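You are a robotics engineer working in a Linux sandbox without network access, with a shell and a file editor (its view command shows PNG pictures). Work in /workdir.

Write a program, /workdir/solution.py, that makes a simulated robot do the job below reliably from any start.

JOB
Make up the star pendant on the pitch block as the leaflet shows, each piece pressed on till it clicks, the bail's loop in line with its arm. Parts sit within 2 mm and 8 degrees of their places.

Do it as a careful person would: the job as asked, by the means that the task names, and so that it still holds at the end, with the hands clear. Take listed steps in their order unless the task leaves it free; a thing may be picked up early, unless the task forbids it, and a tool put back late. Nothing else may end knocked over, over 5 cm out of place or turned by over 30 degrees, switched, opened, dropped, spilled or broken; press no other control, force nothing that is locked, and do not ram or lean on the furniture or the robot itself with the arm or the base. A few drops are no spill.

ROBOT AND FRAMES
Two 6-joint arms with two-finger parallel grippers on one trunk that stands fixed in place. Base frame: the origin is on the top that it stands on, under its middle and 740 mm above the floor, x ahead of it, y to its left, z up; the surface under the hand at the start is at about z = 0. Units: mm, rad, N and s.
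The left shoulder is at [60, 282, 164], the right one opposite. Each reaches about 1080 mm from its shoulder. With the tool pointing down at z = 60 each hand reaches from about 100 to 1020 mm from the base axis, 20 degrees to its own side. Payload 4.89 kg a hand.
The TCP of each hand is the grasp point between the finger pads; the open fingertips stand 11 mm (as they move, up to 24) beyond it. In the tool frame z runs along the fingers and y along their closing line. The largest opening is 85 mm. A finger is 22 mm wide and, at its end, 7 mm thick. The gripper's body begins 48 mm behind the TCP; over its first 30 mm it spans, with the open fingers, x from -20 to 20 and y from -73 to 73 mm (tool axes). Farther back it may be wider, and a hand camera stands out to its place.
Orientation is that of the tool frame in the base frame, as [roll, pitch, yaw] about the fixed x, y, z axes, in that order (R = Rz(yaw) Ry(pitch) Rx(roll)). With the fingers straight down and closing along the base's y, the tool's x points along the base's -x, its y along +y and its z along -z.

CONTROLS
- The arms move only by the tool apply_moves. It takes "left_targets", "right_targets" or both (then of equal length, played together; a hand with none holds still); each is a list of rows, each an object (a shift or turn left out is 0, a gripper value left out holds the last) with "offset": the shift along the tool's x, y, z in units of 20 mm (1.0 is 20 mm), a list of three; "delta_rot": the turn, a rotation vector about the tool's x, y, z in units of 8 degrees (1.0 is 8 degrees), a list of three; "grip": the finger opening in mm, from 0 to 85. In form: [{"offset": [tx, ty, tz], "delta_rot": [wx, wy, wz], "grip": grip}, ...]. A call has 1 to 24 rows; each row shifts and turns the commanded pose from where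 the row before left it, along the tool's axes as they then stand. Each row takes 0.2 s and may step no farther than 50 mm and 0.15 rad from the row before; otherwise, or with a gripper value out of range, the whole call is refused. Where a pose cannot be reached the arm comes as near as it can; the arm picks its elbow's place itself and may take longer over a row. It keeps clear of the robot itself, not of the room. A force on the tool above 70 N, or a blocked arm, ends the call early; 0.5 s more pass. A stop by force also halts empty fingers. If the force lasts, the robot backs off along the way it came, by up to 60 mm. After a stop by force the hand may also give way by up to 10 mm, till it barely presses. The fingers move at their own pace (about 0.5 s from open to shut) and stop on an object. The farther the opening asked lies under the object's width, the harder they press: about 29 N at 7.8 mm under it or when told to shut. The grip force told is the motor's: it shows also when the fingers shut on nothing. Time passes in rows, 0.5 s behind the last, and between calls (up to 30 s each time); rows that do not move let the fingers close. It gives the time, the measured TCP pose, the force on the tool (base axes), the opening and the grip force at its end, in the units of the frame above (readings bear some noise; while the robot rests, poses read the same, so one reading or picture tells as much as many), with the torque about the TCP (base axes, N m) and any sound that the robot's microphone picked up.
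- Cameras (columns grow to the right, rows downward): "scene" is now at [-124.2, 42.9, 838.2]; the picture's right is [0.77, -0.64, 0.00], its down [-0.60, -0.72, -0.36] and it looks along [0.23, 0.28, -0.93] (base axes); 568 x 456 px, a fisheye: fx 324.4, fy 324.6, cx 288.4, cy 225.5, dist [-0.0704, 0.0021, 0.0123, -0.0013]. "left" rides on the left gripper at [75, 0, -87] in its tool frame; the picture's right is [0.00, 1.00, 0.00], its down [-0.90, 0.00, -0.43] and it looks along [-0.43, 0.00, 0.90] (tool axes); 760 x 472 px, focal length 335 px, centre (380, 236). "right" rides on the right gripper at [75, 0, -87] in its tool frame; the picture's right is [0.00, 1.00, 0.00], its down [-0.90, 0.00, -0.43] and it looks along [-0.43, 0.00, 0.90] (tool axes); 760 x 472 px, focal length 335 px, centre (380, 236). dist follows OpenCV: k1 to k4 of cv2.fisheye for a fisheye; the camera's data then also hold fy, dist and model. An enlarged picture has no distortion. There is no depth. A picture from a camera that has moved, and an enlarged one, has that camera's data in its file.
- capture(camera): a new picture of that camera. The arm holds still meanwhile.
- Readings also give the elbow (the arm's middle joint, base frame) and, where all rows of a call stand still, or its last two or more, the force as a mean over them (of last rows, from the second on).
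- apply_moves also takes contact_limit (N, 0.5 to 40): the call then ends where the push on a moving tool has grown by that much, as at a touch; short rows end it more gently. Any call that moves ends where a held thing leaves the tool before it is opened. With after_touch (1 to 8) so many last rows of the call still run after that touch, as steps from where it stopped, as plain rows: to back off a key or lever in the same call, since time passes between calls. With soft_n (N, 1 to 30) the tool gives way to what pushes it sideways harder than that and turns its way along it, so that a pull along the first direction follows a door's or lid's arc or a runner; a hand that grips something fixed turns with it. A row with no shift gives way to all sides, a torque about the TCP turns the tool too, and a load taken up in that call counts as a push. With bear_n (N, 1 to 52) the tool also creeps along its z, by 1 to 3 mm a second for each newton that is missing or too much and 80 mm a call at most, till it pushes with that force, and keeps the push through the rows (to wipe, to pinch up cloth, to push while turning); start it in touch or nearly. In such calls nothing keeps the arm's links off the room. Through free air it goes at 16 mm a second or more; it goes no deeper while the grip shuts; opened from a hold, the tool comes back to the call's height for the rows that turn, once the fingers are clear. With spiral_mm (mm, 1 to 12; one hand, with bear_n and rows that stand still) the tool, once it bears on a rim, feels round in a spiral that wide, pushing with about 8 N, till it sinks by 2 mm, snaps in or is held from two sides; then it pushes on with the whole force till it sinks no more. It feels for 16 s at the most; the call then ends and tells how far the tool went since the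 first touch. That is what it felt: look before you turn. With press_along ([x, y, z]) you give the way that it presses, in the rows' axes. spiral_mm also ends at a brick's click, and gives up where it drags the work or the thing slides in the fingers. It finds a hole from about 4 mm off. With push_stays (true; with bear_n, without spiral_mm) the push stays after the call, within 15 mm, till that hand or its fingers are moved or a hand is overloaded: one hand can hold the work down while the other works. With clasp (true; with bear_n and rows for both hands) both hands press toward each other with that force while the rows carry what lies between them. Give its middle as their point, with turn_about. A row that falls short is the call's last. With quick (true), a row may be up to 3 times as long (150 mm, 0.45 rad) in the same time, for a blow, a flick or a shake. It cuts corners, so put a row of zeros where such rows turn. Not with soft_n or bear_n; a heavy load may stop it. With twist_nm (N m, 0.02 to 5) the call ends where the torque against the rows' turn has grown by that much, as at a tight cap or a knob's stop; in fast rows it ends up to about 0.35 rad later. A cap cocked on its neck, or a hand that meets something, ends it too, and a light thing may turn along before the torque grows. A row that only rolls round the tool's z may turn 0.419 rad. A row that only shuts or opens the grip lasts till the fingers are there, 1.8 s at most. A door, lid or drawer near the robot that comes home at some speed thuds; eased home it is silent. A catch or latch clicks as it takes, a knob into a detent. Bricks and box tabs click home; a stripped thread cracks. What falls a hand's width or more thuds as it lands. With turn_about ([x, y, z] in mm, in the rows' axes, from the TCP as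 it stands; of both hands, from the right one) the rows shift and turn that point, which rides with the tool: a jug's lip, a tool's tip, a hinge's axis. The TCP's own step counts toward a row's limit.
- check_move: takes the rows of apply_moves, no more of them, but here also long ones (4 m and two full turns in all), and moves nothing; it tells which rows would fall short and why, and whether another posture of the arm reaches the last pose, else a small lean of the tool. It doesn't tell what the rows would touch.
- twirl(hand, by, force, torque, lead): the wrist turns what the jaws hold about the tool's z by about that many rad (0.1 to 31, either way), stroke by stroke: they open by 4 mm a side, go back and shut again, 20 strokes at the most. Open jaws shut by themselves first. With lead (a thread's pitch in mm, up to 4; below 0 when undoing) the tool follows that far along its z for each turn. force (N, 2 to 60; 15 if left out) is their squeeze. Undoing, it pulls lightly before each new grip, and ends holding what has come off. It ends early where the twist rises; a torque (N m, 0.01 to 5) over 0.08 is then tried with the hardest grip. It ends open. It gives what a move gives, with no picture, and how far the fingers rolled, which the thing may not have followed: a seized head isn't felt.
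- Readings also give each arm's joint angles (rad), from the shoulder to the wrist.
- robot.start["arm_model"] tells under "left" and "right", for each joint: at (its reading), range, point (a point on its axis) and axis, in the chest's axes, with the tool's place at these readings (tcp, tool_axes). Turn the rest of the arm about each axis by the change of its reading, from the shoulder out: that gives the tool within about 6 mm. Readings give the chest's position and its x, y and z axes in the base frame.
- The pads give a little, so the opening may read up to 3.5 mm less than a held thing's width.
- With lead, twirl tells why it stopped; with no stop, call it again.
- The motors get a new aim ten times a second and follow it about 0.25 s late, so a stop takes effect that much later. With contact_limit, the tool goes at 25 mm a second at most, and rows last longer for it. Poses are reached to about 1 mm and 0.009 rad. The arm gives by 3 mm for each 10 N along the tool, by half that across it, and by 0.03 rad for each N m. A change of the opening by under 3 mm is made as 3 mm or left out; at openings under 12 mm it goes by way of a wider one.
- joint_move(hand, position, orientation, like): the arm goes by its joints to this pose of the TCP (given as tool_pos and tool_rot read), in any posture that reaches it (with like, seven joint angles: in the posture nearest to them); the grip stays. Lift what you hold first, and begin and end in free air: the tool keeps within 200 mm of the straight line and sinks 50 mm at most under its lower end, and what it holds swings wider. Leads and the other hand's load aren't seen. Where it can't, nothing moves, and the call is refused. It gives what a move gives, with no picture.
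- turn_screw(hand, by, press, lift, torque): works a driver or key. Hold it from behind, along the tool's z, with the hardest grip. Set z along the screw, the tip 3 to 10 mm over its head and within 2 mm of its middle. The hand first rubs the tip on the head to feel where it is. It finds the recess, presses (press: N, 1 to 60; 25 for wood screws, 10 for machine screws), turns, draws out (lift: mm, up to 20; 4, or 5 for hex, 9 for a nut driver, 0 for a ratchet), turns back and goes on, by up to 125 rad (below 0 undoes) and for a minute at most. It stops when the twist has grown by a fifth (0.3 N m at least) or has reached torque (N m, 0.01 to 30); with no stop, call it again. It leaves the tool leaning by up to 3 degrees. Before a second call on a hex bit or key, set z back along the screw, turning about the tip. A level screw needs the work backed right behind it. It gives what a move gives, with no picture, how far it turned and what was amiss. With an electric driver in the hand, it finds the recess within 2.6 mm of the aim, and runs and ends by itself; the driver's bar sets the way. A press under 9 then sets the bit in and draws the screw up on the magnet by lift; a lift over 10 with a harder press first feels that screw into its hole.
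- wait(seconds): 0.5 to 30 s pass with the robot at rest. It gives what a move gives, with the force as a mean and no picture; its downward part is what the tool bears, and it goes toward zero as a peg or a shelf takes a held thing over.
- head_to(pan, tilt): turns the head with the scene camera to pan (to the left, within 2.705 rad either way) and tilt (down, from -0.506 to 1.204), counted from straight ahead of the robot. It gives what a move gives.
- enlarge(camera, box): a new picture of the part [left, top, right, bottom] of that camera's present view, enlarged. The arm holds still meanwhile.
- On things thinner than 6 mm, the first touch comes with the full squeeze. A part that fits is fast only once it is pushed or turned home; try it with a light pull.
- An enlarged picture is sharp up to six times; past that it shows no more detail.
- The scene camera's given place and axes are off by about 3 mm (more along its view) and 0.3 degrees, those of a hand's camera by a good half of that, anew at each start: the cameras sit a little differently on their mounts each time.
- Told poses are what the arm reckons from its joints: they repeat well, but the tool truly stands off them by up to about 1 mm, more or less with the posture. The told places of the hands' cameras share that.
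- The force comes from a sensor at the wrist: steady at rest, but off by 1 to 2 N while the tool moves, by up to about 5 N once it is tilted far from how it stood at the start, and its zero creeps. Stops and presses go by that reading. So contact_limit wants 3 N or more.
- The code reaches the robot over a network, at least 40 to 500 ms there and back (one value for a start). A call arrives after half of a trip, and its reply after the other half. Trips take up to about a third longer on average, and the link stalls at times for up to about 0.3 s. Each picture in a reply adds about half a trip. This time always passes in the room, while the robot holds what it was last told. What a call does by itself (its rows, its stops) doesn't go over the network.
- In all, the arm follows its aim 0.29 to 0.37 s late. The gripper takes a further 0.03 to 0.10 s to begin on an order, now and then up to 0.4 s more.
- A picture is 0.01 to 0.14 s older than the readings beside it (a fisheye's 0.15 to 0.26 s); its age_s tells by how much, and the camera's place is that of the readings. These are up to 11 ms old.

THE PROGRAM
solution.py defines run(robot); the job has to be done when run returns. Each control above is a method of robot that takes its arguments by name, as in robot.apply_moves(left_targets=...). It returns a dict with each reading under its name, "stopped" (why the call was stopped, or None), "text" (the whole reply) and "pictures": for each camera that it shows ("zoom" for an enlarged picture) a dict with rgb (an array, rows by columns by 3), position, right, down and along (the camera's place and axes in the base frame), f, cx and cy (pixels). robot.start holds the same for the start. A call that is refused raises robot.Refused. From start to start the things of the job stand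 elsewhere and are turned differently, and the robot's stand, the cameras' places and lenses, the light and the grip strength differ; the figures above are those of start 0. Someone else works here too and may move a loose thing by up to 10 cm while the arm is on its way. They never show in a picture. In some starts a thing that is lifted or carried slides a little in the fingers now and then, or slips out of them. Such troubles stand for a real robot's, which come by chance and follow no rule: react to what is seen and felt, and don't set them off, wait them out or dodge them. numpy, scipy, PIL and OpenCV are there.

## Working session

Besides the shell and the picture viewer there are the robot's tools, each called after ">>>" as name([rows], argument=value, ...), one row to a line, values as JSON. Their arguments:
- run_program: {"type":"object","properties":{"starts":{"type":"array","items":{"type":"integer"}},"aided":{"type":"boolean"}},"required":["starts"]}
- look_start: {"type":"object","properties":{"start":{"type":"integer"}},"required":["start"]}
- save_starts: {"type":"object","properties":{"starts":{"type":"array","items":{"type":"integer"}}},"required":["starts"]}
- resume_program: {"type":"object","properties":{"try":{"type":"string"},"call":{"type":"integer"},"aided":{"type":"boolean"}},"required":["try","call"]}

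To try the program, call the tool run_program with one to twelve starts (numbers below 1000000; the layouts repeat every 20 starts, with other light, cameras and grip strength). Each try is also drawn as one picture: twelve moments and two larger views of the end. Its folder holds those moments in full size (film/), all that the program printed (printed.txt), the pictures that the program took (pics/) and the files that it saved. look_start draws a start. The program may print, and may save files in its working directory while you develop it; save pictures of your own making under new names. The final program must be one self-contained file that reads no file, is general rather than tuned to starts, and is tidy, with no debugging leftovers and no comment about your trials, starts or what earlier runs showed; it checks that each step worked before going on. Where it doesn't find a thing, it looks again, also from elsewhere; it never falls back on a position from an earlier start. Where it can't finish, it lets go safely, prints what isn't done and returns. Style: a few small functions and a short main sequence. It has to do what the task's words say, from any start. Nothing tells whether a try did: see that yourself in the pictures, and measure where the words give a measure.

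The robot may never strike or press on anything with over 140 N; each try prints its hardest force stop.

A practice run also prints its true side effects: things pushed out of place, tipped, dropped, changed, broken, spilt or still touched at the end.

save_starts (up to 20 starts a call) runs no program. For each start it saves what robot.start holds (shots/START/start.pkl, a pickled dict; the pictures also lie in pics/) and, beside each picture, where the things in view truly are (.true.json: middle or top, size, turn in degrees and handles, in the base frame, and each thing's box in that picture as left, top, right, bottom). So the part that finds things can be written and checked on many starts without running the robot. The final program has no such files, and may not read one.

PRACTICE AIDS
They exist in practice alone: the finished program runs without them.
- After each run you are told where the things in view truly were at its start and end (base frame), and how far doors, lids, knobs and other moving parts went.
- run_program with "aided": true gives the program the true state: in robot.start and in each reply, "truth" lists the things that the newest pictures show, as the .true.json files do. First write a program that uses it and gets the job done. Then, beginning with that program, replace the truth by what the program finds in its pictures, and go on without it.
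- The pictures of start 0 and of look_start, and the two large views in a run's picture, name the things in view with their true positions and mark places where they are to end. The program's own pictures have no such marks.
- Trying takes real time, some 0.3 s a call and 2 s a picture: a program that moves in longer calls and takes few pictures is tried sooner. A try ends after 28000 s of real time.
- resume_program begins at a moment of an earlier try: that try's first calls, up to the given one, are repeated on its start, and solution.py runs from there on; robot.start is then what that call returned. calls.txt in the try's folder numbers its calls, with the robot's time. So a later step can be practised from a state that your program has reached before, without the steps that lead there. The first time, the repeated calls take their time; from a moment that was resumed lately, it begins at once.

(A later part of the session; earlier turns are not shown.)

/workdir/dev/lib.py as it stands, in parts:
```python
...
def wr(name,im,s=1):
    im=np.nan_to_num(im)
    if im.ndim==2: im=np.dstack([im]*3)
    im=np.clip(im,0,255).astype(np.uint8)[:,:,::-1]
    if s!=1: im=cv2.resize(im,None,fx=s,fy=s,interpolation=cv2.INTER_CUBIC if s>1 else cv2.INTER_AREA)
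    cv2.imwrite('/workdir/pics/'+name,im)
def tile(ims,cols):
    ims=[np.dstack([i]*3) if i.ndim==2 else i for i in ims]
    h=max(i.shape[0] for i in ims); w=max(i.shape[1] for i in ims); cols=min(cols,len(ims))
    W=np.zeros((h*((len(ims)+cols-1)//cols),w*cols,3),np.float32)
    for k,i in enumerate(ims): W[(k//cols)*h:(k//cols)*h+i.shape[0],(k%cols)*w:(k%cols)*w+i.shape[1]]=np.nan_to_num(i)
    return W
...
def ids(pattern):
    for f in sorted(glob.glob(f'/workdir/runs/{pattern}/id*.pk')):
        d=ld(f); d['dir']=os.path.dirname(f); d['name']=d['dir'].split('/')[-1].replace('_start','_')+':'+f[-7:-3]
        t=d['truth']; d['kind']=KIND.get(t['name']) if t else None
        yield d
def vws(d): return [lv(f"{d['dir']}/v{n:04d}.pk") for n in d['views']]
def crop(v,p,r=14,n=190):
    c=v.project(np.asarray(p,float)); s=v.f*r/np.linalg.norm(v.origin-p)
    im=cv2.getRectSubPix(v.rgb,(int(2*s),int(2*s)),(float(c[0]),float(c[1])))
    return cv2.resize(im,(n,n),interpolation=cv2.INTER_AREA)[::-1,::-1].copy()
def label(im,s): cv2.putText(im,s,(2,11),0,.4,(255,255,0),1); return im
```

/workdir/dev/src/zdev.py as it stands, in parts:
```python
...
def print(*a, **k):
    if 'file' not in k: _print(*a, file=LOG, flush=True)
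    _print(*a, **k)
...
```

```bash
cd /workdir/dev; cat src/h_steps.py src/i_star.py src/j_main.py src/zdev.py; cat lib.py lg.sh lg2.sh
```

```text
# Handling the pieces

def pick(bench, piece, grasp):
    hand = bench.right
    hand.grip(grasp.width + 4 if grasp.width > 8 else 12)
    bench.travel(hand, grasp.point + UP * 45, grasp.yaw, grasp.tilt, grasp.at)
    hand.move(grasp.point + UP * 22, at=grasp.at)
    if hand.lower(grasp.point, grasp.at) > 1.3:
        hand.rise(45)
        raise Setback(f"the fingers met something above the {piece.kind}")
    hand.grip(0)
    hand.rise(45)
    bench.examined = [(point, other) for point, other in bench.examined if other is not piece]
    if not hand.holds():
        raise Setback(f"the fingers did not get the {piece.kind}")


def set_down(bench, hand, at, height, yaw=-25.0, tilt=0.0):
    """Put what the hand holds on a free place; `at` will be about `height` above the table."""
    point = free_place(bench, hand, tilt) + UP * height
    bench.travel(hand, point + UP * 50, yaw, hand.tilt, at)
    hand.move(point + UP * 25, tilt=tilt, at=at)
    hand.move(point + UP * 6, at=at, step=10)
    hand.lower(point - UP * 3, at, 0.6)
    hand.grip(hand.width + 12)
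    hand.rise(40)
    hand.move(point + UP * 70, tilt=0, at=at)


def height_of(piece, grasp, tilt):
    """How high the grasp's point is when the piece touches the table with the hand at this tilt."""
    return -((cloud(piece) - grasp.point) @ attitude(grasp.yaw, grasp.tilt) @ attitude(0, tilt).T)[:, 2].min()


def stand_up(bench, piece, grasp):
    """Tilt the held piece toward upright and let it tip onto its base."""
    tilt = min(STEEPEST_TILT, grasp.tilt + piece.tip)
    set_down(bench, bench.right, grasp.at, height_of(piece, grasp, tilt), tilt=tilt)


def carry_aside(bench, piece, grasp):
    """Lay the held piece on a free place, pointing the way that suits its next grasp."""
    yaw = wrap(grasp.yaw + 155 - piece.heading) if 0 < piece.tip < 180 else -25
    set_down(bench, bench.right, grasp.at, height_of(piece, grasp, 0), np.clip(yaw, -150, 130))


def nudge(bench, piece):
    """Draw a piece that no grasp reaches toward more room, with the shut fingertips on its top."""
    hand, points = bench.right, cloud(piece)
    obstacles, top = bench.obstacles(points), points[points[:, 2].argmax()]
    low = obstacles[(obstacles[:, 2] > points[:, 2].min() + 5) & (obstacles[:, 2] < 45)]
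    way = max(turn("z", all_round(bench))[:, :, 0], key=lambda way: min(apart(low, top + way * far).min() - far / 4 for far in (4, 12, 20)))
    yaw, at = max(((yaw, pad_point(x, 0, 0)) for yaw in hand.bearing(top) + np.arange(-150, 151, 15) for x in (-6, 0, 6)),
                  key=lambda pose: min(gripper_gap(obstacles, top, pose[0], 0, pose[1], 0, 0), 2) + (attitude(pose[0]) @ pose[1]) @ way / 6)
    hand.grip(0)
    bench.travel(hand, top + UP * 40, yaw, 0, at)
    hand.move(top + UP * 6, at=at, step=12, contact_limit=4)
    hand.lower(top - UP * 2, at, 0.4)
    hand.move(hand.pos + way * 22, step=2, contact_limit=10)
    hand.rise(45)


def hand_over(bench, grasp):
    """Turn the bail upright in the air and take its loop in the left hand; returns where its base is in that hand."""
    left, right = bench.left, bench.right
    base, at = np.array([250.0, -170, 140]), pad_point(2, -10.5, LOOP_THICKNESS)
    socket = grasp.at - [3.5, 0, 0]
    bench.travel(right, base, -60, right.tilt, socket)
    bench.travel(right, base, -60, 90, socket)
    left.grip(16)
    bench.travel(left, right.where(socket) + UP * 120, 30, 0, at)
    left.move(right.where(socket) + UP * 20, at=at, step=20)
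    if left.lower(right.where(socket), at) < 2 and right.holds():
        left.grip(0)
    if left.width < 7 and left.holds():
        right.grip(20)
        left.rise(40)
        right.move(right.pos - 70 * right.rot[:, 2])
        bench.park(right)
        return at
    left.grip(16)
    left.rise(60)
    bench.park(left)
    right.move(base, tilt=grasp.tilt, at=socket)
    set_down(bench, right, grasp.at, 5, tilt=grasp.tilt)
    raise Setback("the left hand did not get the bail's loop")


def hover(bench, hand, place, at):
    """Come to stand above a place of the star and measure the star from there; returns the place and the yaw for it."""
    for _ in range(5):
        outward = np.degrees(np.arctan2(place[1], place[0])) + bench.star[3] if any(place) else 0
        point = bench.seat(*place)
        bench.travel(hand, point + UP * 26, hand.wound(outward, point), 0, at)
        star, share = fit_outline([hand.look_down(1.6)], STAR, bench.star)
        if share < 0.25:
            search_block(bench, hand)
            bench.star = np.r_[bench.block[:2], STAR_Z, bench.block[3]]
            continue
        swing = star[3] - bench.star[3]
        bench.star, bench.block = star, np.r_[star[:2], PITCH_Z, star[3]]
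        if apart(bench.seat(*place), point) < 3:
            return bench.seat(*place), hand.yaw + swing
    raise Setback("the star could not be measured")


def press_top(bench, hand, kind, place):
    """Press on a piece that stands in its place with a shut fingertip."""
    at = pad_point(0 if kind == "amethyst" else 6, -SHAPES[kind][:, 2].max(), 0, 3.5)
    hand.grip(0)
    point, yaw = hover(bench, hand, place, at)
    hand.move(point + UP * 10, yaw, at=at, step=8)
    if hand.lower(point - UP, at, 1) < 5:
        hand.play([{}] * 12, bear_n=36)
    hand.rise(30)


def press_on(bench, hand, kind, place, at):
    """Put the held piece in its place and press till it clicks; `at` is its base."""
    point, yaw = hover(bench, hand, place, at)
    hand.clicked = False
    hand.lower(point + UP * 9, at, 4, yaw)
    if hand.holds() and hand.lower(point, at, 0.7) < 10:
        hand.play([{}] * 4, bear_n=22, spiral_mm=4)
    sunk = hand.where(at)[2] - point[2] < 2.5
    if hand.holds() and not (hand.clicked or sunk):
        hand.rise(30)
        set_down(bench, hand, at, 0)
        raise Setback(f"the {kind} did not go into its place")
    hand.grip(max(hand.width + 6, 12))
    hand.rise(30)
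    if sunk and not hand.clicked:
        press_top(bench, hand, kind, place)
    if not hand.clicked:
        raise Setback(f"the {kind} did not click")


def advance(bench, kind, place, daring):
    """Do the next thing that a piece of this kind needs; returns whether it now sits in its place."""
    piece = find(bench, kind)
    grasp = choose(bench, piece, (righting_grasps if piece.tip else setting_grasps)(bench, piece), daring)
    if grasp is None:
        grasp = choose(bench, piece, carrying_grasps(bench, piece), daring)
        if grasp is None:
            nudge(bench, piece)
        else:
            pick(bench, piece, grasp)
            carry_aside(bench, piece, grasp)
        return False
    pick(bench, piece, grasp)
    if not piece.tip:
        press_on(bench, bench.right, kind, place, grasp.at)
    elif kind == "bail":
        try:
            press_on(bench, bench.left, kind, place, hand_over(bench, grasp))
        finally:
            bench.park(bench.left)
    else:
        stand_up(bench, piece, grasp)
        return False
    return True


def fit_in(bench, kind, *place):
    setbacks = 0
    for _ in range(10):
        try:
            if advance(bench, kind, place, min(setbacks, 2)):
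                return bench.fitted.append((kind, *place))
        except Setback as setback:
            print("Trying again:", setback)
            setbacks += 1
    raise Setback(f"the {kind} could not be fitted")


# The star

def measure_star(bench):
    """Measure the star, on its tray or on the block, with the left hand."""
    hand = bench.left
    for _ in range(3):
        views = [bench.view(hand, bench.star[:3], 200, 10, 1.7, 0, 10), bench.view(hand, bench.star[:3], 180, 20, 1.5, -45)]
        star, share = fit_either_way(views, STAR, bench.star)
        if share > 0.4:
            bench.star = star
            return views
        view = bench.view(hand, bench.star[:3], 400, 10, 1, 0, 10)
        bench.star, _ = search_outline(view, STAR, STAR_ON_TRAY_Z, range(-180, 180, 3), avoid=bench.block)
    raise Setback("the star was not found")


def lift_star(bench):
    """Take the star by its bezel; returns where its origin is in the hand and its yaw from the hand's."""
    hand, point, at = bench.left, bench.star[:3], pad_point(0, -1, 25)
    yaw = (bench.star[3] + 135) % 90 - 90
    hand.grip(34)
    bench.travel(hand, point + UP * 20, yaw, 0, at)
    if hand.lower(point, at) > 2.5:
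        hand.rise(40)
        raise Setback("the fingers met something above the star")
    hand.grip(15)
    star, share = fit_outline([hand.look(point, 1.5)], STAR, bench.star, reaches=(2.5, 1.2, 0.6))
    if abs(hand.width - 24) > 3.5 or share < 0.25:
        hand.grip(36)
        hand.rise(40)
        raise Setback("the fingers did not get the bezel")
    at = hand.rot.T @ (star[:3] - hand.pos)
    hand.rise(40)
    return at, star[3] - yaw


def lay_star(bench, at, twist):
    hand = bench.left
    for _ in range(4):
        point = np.r_[bench.block[:2], STAR_Z]
        bench.travel(hand, point + UP * 35, hand.wound(bench.block[3] - twist, point), 0, at)
        block, share = fit_outline([hand.look_down(1.5)], RECESS, bench.block, depth=1.5)
        if share < 0.15:
            search_block(bench, hand)
        else:
            bench.block = block
            if apart(block, point) < 3:
                break
    bench.star = np.r_[bench.block[:2], STAR_Z, bench.block[3]]
    hand.lower(bench.star[:3] + UP * 6, at, 5, hand.wound(bench.block[3] - twist, point))
    hand.lower(bench.star[:3] - UP * 2, at, 0.7)
    hand.play([{}] * 4, bear_n=15, spiral_mm=2)
    hand.grip(33)
    hand.rise(40)


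def seat_star(bench):
    """Lay the star in the recess, and see that it lies between the recess's walls."""
    for _ in range(5):
        views = measure_star(bench)
        if bench.star[2] == STAR_Z:
            bench.block, share = fit_outline(views, RECESS_ENDS, bench.block, depth=1.5, reaches=(2.5, 1.2, 0.6))
            if apart(bench.star, bench.block) < 1.2 and abs(wrap(bench.star[3] - bench.block[3])) < 1.5:
                return bench.park(bench.left)
        try:
            lay_star(bench, *lift_star(bench))
        except Setback as setback:
            print("Trying again:", setback)
    raise Setback("the star could not be seated in the recess")


def run(robot):
    bench = Bench(robot)
    try:
        survey(bench)
        for hand in (bench.right, bench.left):
            calibrate(bench, hand)
            if hand is bench.right:
                bench.park(hand)
        seat_star(bench)
        for step in LEAFLET_STEPS:
            fit_in(bench, *step)
        bench.park(bench.right)
        print("The pendant is made up.")
    except (Setback, robot.Refused) as trouble:
        print("Stopped:", trouble)
        print("Not fitted:", ", ".join(kind for kind, *_ in LEAFLET_STEPS[len(bench.fitted):]))


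import pickle, time, functools, traceback
np.set_printoptions(precision=2, suppress=True, linewidth=200)
G = dict(n=0, truth=[], t=0, bench=None, k=0)
LOG = open('log.txt', 'a')
def log(*a): print(*a, file=LOG, flush=True)
_print = print
def print(*a, **k):
    if 'file' not in k: _print(*a, file=LOG, flush=True)
    _print(*a, **k)
def save(name, obj): pickle.dump(obj, open(name + '.pk', 'wb'))
def dump(name, view): save(name, dict(view.__dict__, rgb=view.rgb.astype(np.uint8)))
def plain(o):
    if isinstance(o, tuple): return tuple(plain(x) for x in o)
    if isinstance(o, list): return [plain(x) for x in o]
    return o
def snap(name):
    b = G['bench']
    save(name, dict(block=b.block, star=b.star, tray=b.tray, leaflet=b.leaflet, fitted=b.fitted, spots=plain(b.spots), examined=plain(b.examined), mL=b.left.mount, mR=b.right.mount, yL=b.left.yaw, yR=b.right.yaw))
class Spy:
    def __init__(self, robot): self.r = robot; self.start = robot.start; self.Refused = robot.Refused
    def __getattr__(self, name):
        def call(**k):
            r = getattr(self.r, name)(**k); G['n'] += 1; G['t'] = r.get('time_s', G['t'])
            if r.get('truth'): G['truth'] = r['truth']
            if name == 'apply_moves':
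                side = 'left' if 'left_targets' in k else 'right'
                more = r['text'].split('head pan, tilt')[1].split('\n', 1)[1:]
                more = ' | '.join(l for l in ''.join(more).split('\n') if l.strip() and not l.startswith(('truth', 'stopped')))
                opts = {a: b for a, b in k.items() if 'targets' not in a}
                g = k[side + '_targets'][0].get('grip')
                if opts or r['stopped'] or more or g is not None:
                    log(f"    #{G['n']} {side[0]} {opts or ''} {'' if g is None else f'grip {g:.0f}'} pos {r[side + '_tool_pos']} F {r[side + '_ft_force']} w {r[side + '_width']} {str(r['stopped'] or '').split(';')[0].replace('stopped in row ', '').replace('the force on the tool changed by as much as was asked', 'TOUCH').replace(' (right hand)', '').replace(' (left hand)', '')[:120]} {more[:300]}")
            return r
        return call
def short(o):
    if isinstance(o, (float, np.floating)): return f'{o:.2f}'
    if isinstance(o, (tuple, list)): return '(' + ', '.join(short(x) for x in o[:8]) + ')'
    if isinstance(o, (Bench, View)): return '_'
    if isinstance(o, Hand): return o.side
    if isinstance(o, np.ndarray) and o.size > 8: return '..'
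    return str(o) if not callable(o) else ''
def traced(name, args=True, result=True):
    f = globals()[name]
    def g(*a, **k):
        if args: log(f"#{G['n']} t{G['t']:.0f} {name}", *[short(x) for x in a if not isinstance(x, Bench)])
        r = f(*a, **k)
        if result: log(f"  {name} ->", short(r))
        return r
    globals()[name] = g
for name in ('pick', 'set_down', 'stand_up', 'carry_aside', 'nudge', 'hand_over', 'press_top', 'press_on', 'search_block', 'lay_star', 'lift_star', 'measure_star'): traced(name, result=False)
for name in ('search_outline', 'fit_outline', 'fit_piece', 'hover'): traced(name, args=False)
_look = Hand.look
def look(self, point, zoom):
    v = _look(self, point, zoom); v.n = G['n']; dump(f"v{G['n']:04d}", v); log(f"  look v{G['n']:04d} x{zoom:.1f}"); return v
Hand.look = look
_identify = identify
def identify(views, colour, point):
    p = _identify(views, colour, point)
    near = [t for t in G['truth'] if t['size'][0] < 30 and apart(t['centre'], point) < 12]
    t = min(near, key=lambda t: apart(t['centre'], point)) if near else None
    save(f"id{G['n']:04d}", dict(views=[v.n for v in views], colour=colour, point=point, truth=t, piece=plain(p)))
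    log(f"#{G['n']} identify {colour} {point} -> {short(p)}  TRUTH", t and (t['name'], t['centre'], t['yaw'], t['tilt']))
    return p
_scan = scan
def scan(bench, shift):
    _scan(bench, shift); snap(f"s{G['n']:04d}"); save(f"t{G['n']:04d}", G['truth'])
    log(f"#{G['n']} scan {shift}", ' '.join(f"{s.colour[:3]}{s.strength:.2f}@{s.point[0]:.0f},{s.point[1]:.0f}" for s in bench.spots))
_calibrate = calibrate
def calibrate(bench, hand):
    _calibrate(bench, hand); log('MOUNT', hand.side, hand.mount, bench.block)
_fit_in = fit_in
def fit_in(bench, kind, *place):
    snap(f"f{G['n']:04d}"); log(f"=== #{G['n']} t{G['t']:.0f} {kind} {place}"); _fit_in(bench, kind, *place)
_Bench = Bench.__init__
def binit(self, robot): _Bench(self, robot); G['bench'] = self
Bench.__init__ = binit
def restore(bench, d):
    bench.block, bench.star, bench.tray, bench.leaflet = (np.array(d[k]) for k in ('block', 'star', 'tray', 'leaflet'))
    bench.fitted = list(d['fitted']); bench.left.mount, bench.right.mount = np.array(d['mL']), np.array(d['mR']); bench.left.yaw, bench.right.yaw = d['yL'], d['yR']
_run = run
def run(robot):
    t0 = time.time()
    try: main(Spy(robot))
    except Exception: print(traceback.format_exc())
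    print(f"calls {G['n']} sim {G['t']:.0f}s real {time.time() - t0:.0f}s")
main = _run
import glob, pickle, sys
src=''.join(open(f).read() for f in sorted(glob.glob('/workdir/dev/src/[a-y]_*.py')))
exec(compile(src,'src','exec'))
np.set_printoptions(precision=2, suppress=True, linewidth=200)
def ld(f): return pickle.load(open(f,'rb'))
def lv(f):
    v=View.__new__(View); v.__dict__.update(ld(f)); v.rgb=v.rgb.astype(np.float32); return v
def wr(name,im,s=1):
    im=np.nan_to_num(im)
    if im.ndim==2: im=np.dstack([im]*3)
    im=np.clip(im,0,255).astype(np.uint8)[:,:,::-1]
    if s!=1: im=cv2.resize(im,None,fx=s,fy=s,interpolation=cv2.INTER_CUBIC if s>1 else cv2.INTER_AREA)
    cv2.imwrite('/workdir/pics/'+name,im)
def tile(ims,cols):
    ims=[np.dstack([i]*3) if i.ndim==2 else i for i in ims]
    h=max(i.shape[0] for i in ims); w=max(i.shape[1] for i in ims); cols=min(cols,len(ims))
    W=np.zeros((h*((len(ims)+cols-1)//cols),w*cols,3),np.float32)
    for k,i in enumerate(ims): W[(k//cols)*h:(k//cols)*h+i.shape[0],(k%cols)*w:(k%cols)*w+i.shape[1]]=np.nan_to_num(i)
    return W
def rundir(k): return glob.glob(f'/workdir/runs/00[456]_start{k}')[0]
def alltruth(k):
    out=[]
    for f in ('topz','top','midz','mid'):
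        for t in ld(f'{rundir(k)}/{f}.pkl')['truth']:
            if not any(o['name']==t['name'] and np.linalg.norm(np.subtract(o['centre'],t['centre']))<3 for o in out): out.append(t)
    return out
class H0: mount=np.zeros(6)
def oldview(k,name):
    d=ld(f'{rundir(k)}/{name}.pkl'); return View(list(d['pictures'].values())[0],np.zeros(6))
KIND={'amethyst':'amethyst','garnet setting':'garnet','turquoise setting':'turquoise','moonstone setting':'moonstone','drilled silver ball':'ball','bail':'bail'}
def cases(ks=(1,3,7,12,13,16,18,9)):
    for k in ks:
        I=ld(f'/workdir/runs/014_start{k}/info.pk')
        for i,(t,y) in enumerate(I['info']):
            yield k,i,t,[lv(f'/workdir/runs/014_start{k}/p{i}_{j}.pk') for j in range(len(y))]

import os
def ids(pattern):
    for f in sorted(glob.glob(f'/workdir/runs/{pattern}/id*.pk')):
        d=ld(f); d['dir']=os.path.dirname(f); d['name']=d['dir'].split('/')[-1].replace('_start','_')+':'+f[-7:-3]
        t=d['truth']; d['kind']=KIND.get(t['name']) if t else None
        yield d
def vws(d): return [lv(f"{d['dir']}/v{n:04d}.pk") for n in d['views']]
def crop(v,p,r=14,n=190):
    c=v.project(np.asarray(p,float)); s=v.f*r/np.linalg.norm(v.origin-p)
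    im=cv2.getRectSubPix(v.rgb,(int(2*s),int(2*s)),(float(c[0]),float(c[1])))
    return cv2.resize(im,(n,n),interpolation=cv2.INTER_AREA)[::-1,::-1].copy()
def label(im,s): cv2.putText(im,s,(2,11),0,.4,(255,255,0),1); return im
#!/bin/bash
# lg.sh run [from-regex] : compact log
sed -e 's/; the commanded pose.*heard/ heard/; s/; the commanded pose.*//; s/stopped in row //; s/ (right hand)//; s/ (left hand)//; s/the force on the tool changed by as much as was asked/TOUCH/; s/it sank and bears again, or is held from two sides/SANK/; s/| stopped.*//; s/contact_limit/cl/; s/  */ /g' /workdir/runs/$1/log.txt | grep -v -e '^ look v'
#!/bin/bash
/workdir/dev/lg.sh $1 | grep -v -e fit_outline -e ' grip ' -e 'TRUTH None' -e "fit_piece" | sed -e 's/ sil0.0[3-6]@[-0-9,]*//g; s/drilled silver //; s/ setting//' | cut -c1-200
```

View /workdir/start0/pics/000_scene.png

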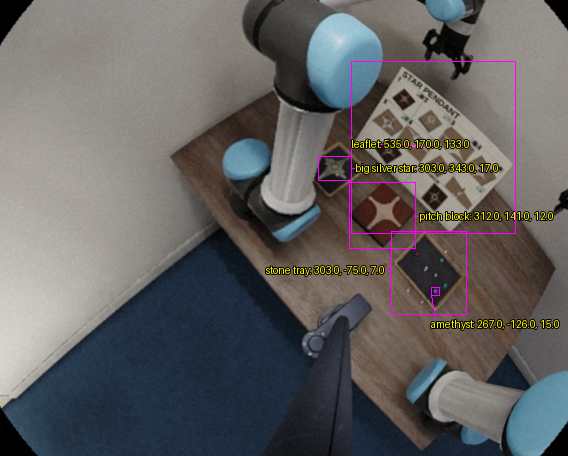

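```bash
cd /workdir/dev; nproc; free -g | head -2; df -h /workdir | tail -1; cat e10.py; ls ../runs; ls ../runs/016_start101 | head -80; python - <<'E'
from lib import *
import collections
c=collections.Counter()
for d in ids('01[56]*'):
    c[(d['dir'].split('/')[-1],d['colour'],d['kind'])]+=1
for k in sorted(c,key=str): print(k,c[k])
E
```

```text
2
               total        used        free      shared  buff/cache   available
Mem:               3           0           3           0           0           3
/dev/vda        252G  3.8G   78G   5% /
def reach(robot, h, point, yaw, tilt, at):
    rows, pos, rot = [], h.pos, h.rot
    for p, y, t in ((point + UP * 120, (yaw + h.yaw) / 2, tilt / 2), (point + UP * 60, yaw, tilt), (point, yaw, tilt)):
        r = attitude(y, t); q = p - r @ at
        rows.append({"offset": list(rot.T @ (q - pos) / 20), "delta_rot": list(Rotation.from_matrix(rot.T @ r).as_rotvec(degrees=True) / 8)}); pos, rot = q, r
    return robot.check_move(**{h.side + '_targets': rows})['text']
def main(robot):
    global fit_piece
    b = Bench(robot); survey(b); calibrate(b, b.right); b.star = np.r_[b.block[:2], STAR_Z, b.block[3]]
    fit_piece = lambda *a: (-9, None)
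    b.right.grip(30); scan(b, (0, 0))
    spots = sorted(b.spots, key=lambda s: -s.strength)
    n = 0
    for s in spots:
        if b.floor(s.point)[2] > 20: continue
        if s.colour in ('garnet', 'turquoise') and n % 2 == 0 and s.strength > .3: n += 1; continue
        n += 1
        try: examine(b, s)
        except Setback as e: log(e, s)
        b.examined = []
        if n > 13: break
    b.park(b.right)
    if abs(b.block[0] - 304) < 3 and abs(b.block[1] - 115) < 3:
        seen = set()
        for x, y in [(x, y) for x in (260, 300, 340, 380, 420) for y in (-290, -360)] + [(200, -180), (200, -120), (240, -180), (160, -100), (160, 0)]:
            s = ''
            for yaw, tilt in ((0, -22), (0, -11), (0, 0), (60, 0), (-60, 0), (150, 0), (90, -11), (-25, 68), (-50, 68), (0, 68)):
                be = b.right.bearing(np.array([x, y])) if tilt < 60 else 0
                t = reach(robot, b.right, np.array([x, y, 3.]), yaw + be, tilt, pad_point(0, 0, 12))
                ok = 'every row' in t; s += ' ok' if ok else ' --'
                if not ok and len(seen) < 8: seen.add(t); log(x, y, yaw, tilt, t[:500])
            log('REACH', x, y, s)
002_start1
003_start0
004_start0
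004_start1
005_start10
005_start2
005_start3
005_start4
005_start5
005_start6
005_start7
005_start8
005_start9
006_start11
006_start12
006_start13
006_start14
006_start15
006_start16
006_start17
006_start18
006_start19
007_start0
008_start0
008_start1
009_start0
010_start0
011_start0
012_start0
013_start0
014_start1
014_start12
014_start13
014_start16
014_start18
014_start3
014_start7
014_start9
015_start0
015_start1
016_start101
016_start107
016_start111
016_start112
016_start113
016_start119
016_start121
016_start127
016_start141
016_start147
017_start19
calls.txt
film
film.png
id0029.pk
id0036.pk
id0042.pk
id0048.pk
id0054.pk
id0060.pk
id0066.pk
id0072.pk
id0078.pk
id0084.pk
id0090.pk
id0096.pk
log.txt
pics
printed.txt
s0023.pk
solution.py
t0023.pk
v0005.pk
v0007.pk
v0009.pk
v0011.pk
v0013.pk
v0015.pk
v0017.pk
v0019.pk
v0023.pk
v0025.pk
v0027.pk
v0029.pk
v0031.pk
v0033.pk
v0036.pk
v0038.pk
v0040.pk
v0042.pk
v0044.pk
v0046.pk
v0048.pk
v0050.pk
v0052.pk
v0054.pk
v0056.pk
v0058.pk
v0060.pk
v0062.pk
v0064.pk
v0066.pk
v0068.pk
v0070.pk
v0072.pk
v0074.pk
v0076.pk
v0078.pk
v0080.pk
v0082.pk
v0084.pk
v0086.pk
v0088.pk
v0090.pk
v0092.pk
v0094.pk
v0096.pk
('015_start0', 'amethyst', 'amethyst') 1
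('015_start0', 'garnet', 'garnet') 2
('015_start0', 'silver', 'bail') 11
('015_start0', 'silver', 'ball') 8
('015_start0', 'silver', 'moonstone') 2
('015_start0', 'silver', None) 24
('015_start0', 'turquoise', 'turquoise') 2
('015_start1', 'amethyst', 'amethyst') 1
('015_start1', 'garnet', 'garnet') 2
('015_start1', 'silver', 'bail') 3
('015_start1', 'silver', 'ball') 12
('015_start1', 'silver', 'moonstone') 5
('015_start1', 'silver', None) 48
('015_start1', 'turquoise', 'turquoise') 2
('016_start101', 'amethyst', 'amethyst') 1
('016_start101', 'silver', 'bail') 1
('016_start101', 'silver', 'ball') 4
('016_start101', 'silver', 'moonstone') 1
('016_start101', 'silver', None) 3
('016_start101', 'turquoise', 'turquoise') 2
('016_start107', 'amethyst', 'amethyst') 1
('016_start107', 'garnet', 'garnet') 1
('016_start107', 'silver', 'bail') 1
('016_start107', 'silver', 'ball') 4
('016_start107', 'silver', 'moonstone') 1
('016_start107', 'silver', None) 3
('016_start107', 'turquoise', 'turquoise') 1
('016_start111', 'amethyst', 'amethyst') 1
('016_start111', 'garnet', 'garnet') 1
('016_start111', 'silver', 'bail') 1
('016_start111', 'silver', 'ball') 4
('016_start111', 'silver', 'moonstone') 1
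('016_start111', 'silver', None) 2
('016_start112', 'amethyst', 'amethyst') 1
('016_start112', 'garnet', 'garnet') 1
('016_start112', 'silver', 'bail') 1
('016_start112', 'silver', 'ball') 4
('016_start112', 'silver', 'moonstone') 1
('016_start112', 'silver', None) 3
('016_start112', 'turquoise', 'turquoise') 1
('016_start113', 'amethyst', 'amethyst') 1
('016_start113', 'garnet', 'garnet') 1
('016_start113', 'silver', 'bail') 1
('016_start113', 'silver', 'ball') 4
('016_start113', 'silver', 'moonstone') 1
('016_start113', 'silver', None) 3
('016_start113', 'turquoise', 'turquoise') 1
('016_start119', 'amethyst', 'amethyst') 1
('016_start119', 'garnet', 'garnet') 1
('016_start119', 'silver', 'bail') 1
('016_start119', 'silver', 'ball') 3
('016_start119', 'silver', 'moonstone') 1
('016_start119', 'turquoise', 'turquoise') 1
('016_start121', 'amethyst', 'amethyst') 1
('016_start121', 'garnet', 'garnet') 2
('016_start121', 'silver', 'bail') 1
('016_start121', 'silver', 'ball') 4
('016_start121', 'silver', 'moonstone') 1
('016_start121', 'silver', None) 3
('016_start127', 'amethyst', 'amethyst') 1
('016_start127', 'garnet', 'garnet') 1
('016_start127', 'silver', 'bail') 1
('016_start127', 'silver', 'ball') 4
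('016_start127', 'silver', 'moonstone') 1
('016_start127', 'silver', None) 3
('016_start127', 'turquoise', 'turquoise') 1
('016_start141', 'amethyst', 'amethyst') 1
('016_start141', 'garnet', 'garnet') 1
('016_start141', 'silver', 'bail') 1
('016_start141', 'silver', 'ball') 4
('016_start141', 'silver', 'moonstone') 1
('016_start141', 'silver', None) 3
('016_start141', 'turquoise', 'turquoise') 1
('016_start147', 'amethyst', 'amethyst') 1
('016_start147', 'garnet', 'garnet') 1
('016_start147', 'silver', 'bail') 1
('016_start147', 'silver', 'ball') 4
('016_start147', 'silver', 'moonstone') 1
('016_start147', 'silver', None) 3
('016_start147', 'turquoise', 'turquoise') 1
```

```bash
cd /workdir/dev; python - <<'E'
from lib import *
ims=[]
for d in ids('016*'):
    if d['kind']=='ball' and d['name'][4:7] in('101','107','121','147'):
        V=vws(d); t=d['truth']
        print(d['name'],t['centre'],t['yaw'],t['tilt'],len(V))
        ims+= [label(crop(v,np.array(t['centre'],float),9,150),d['name'][4:]+' %.0f'%t['tilt']) for v in V]+[np.zeros((150,150,3))]*(3-len(V))
wr('a.png',tile(ims,9))
E
```

```text
016_101:0054 [283.0, -80.0, 11.0] 111.0 85 3
016_101:0060 [274.0, -137.0, 10.0] -69.0 0 3
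016_101:0066 [363.0, -85.0, 10.0] 158.0 0 3
016_101:0078 [357.0, -179.0, 4.0] -176.0 0 3
016_107:0059 [376.0, -20.0, 5.0] 11.0 85 2
016_107:0068 [335.0, -123.0, 4.0] 49.0 0 3
016_107:0074 [317.0, -23.0, 4.0] -33.0 0 3
016_107:0080 [289.0, -21.0, 4.0] -155.0 0 3
016_121:0054 [363.0, -85.0, 10.0] 158.0 0 3
016_121:0060 [283.0, -80.0, 11.0] 111.0 85 3
016_121:0066 [274.0, -137.0, 10.0] -69.0 0 3
016_121:0072 [357.0, -179.0, 4.0] -176.0 0 3
016_147:0058 [376.0, -20.0, 5.0] 11.0 85 2
016_147:0064 [289.0, -21.0, 4.0] -155.0 0 3
016_147:0071 [335.0, -123.0, 4.0] 49.0 0 3
016_147:0078 [317.0, -23.0, 4.0] -33.0 0 3
```

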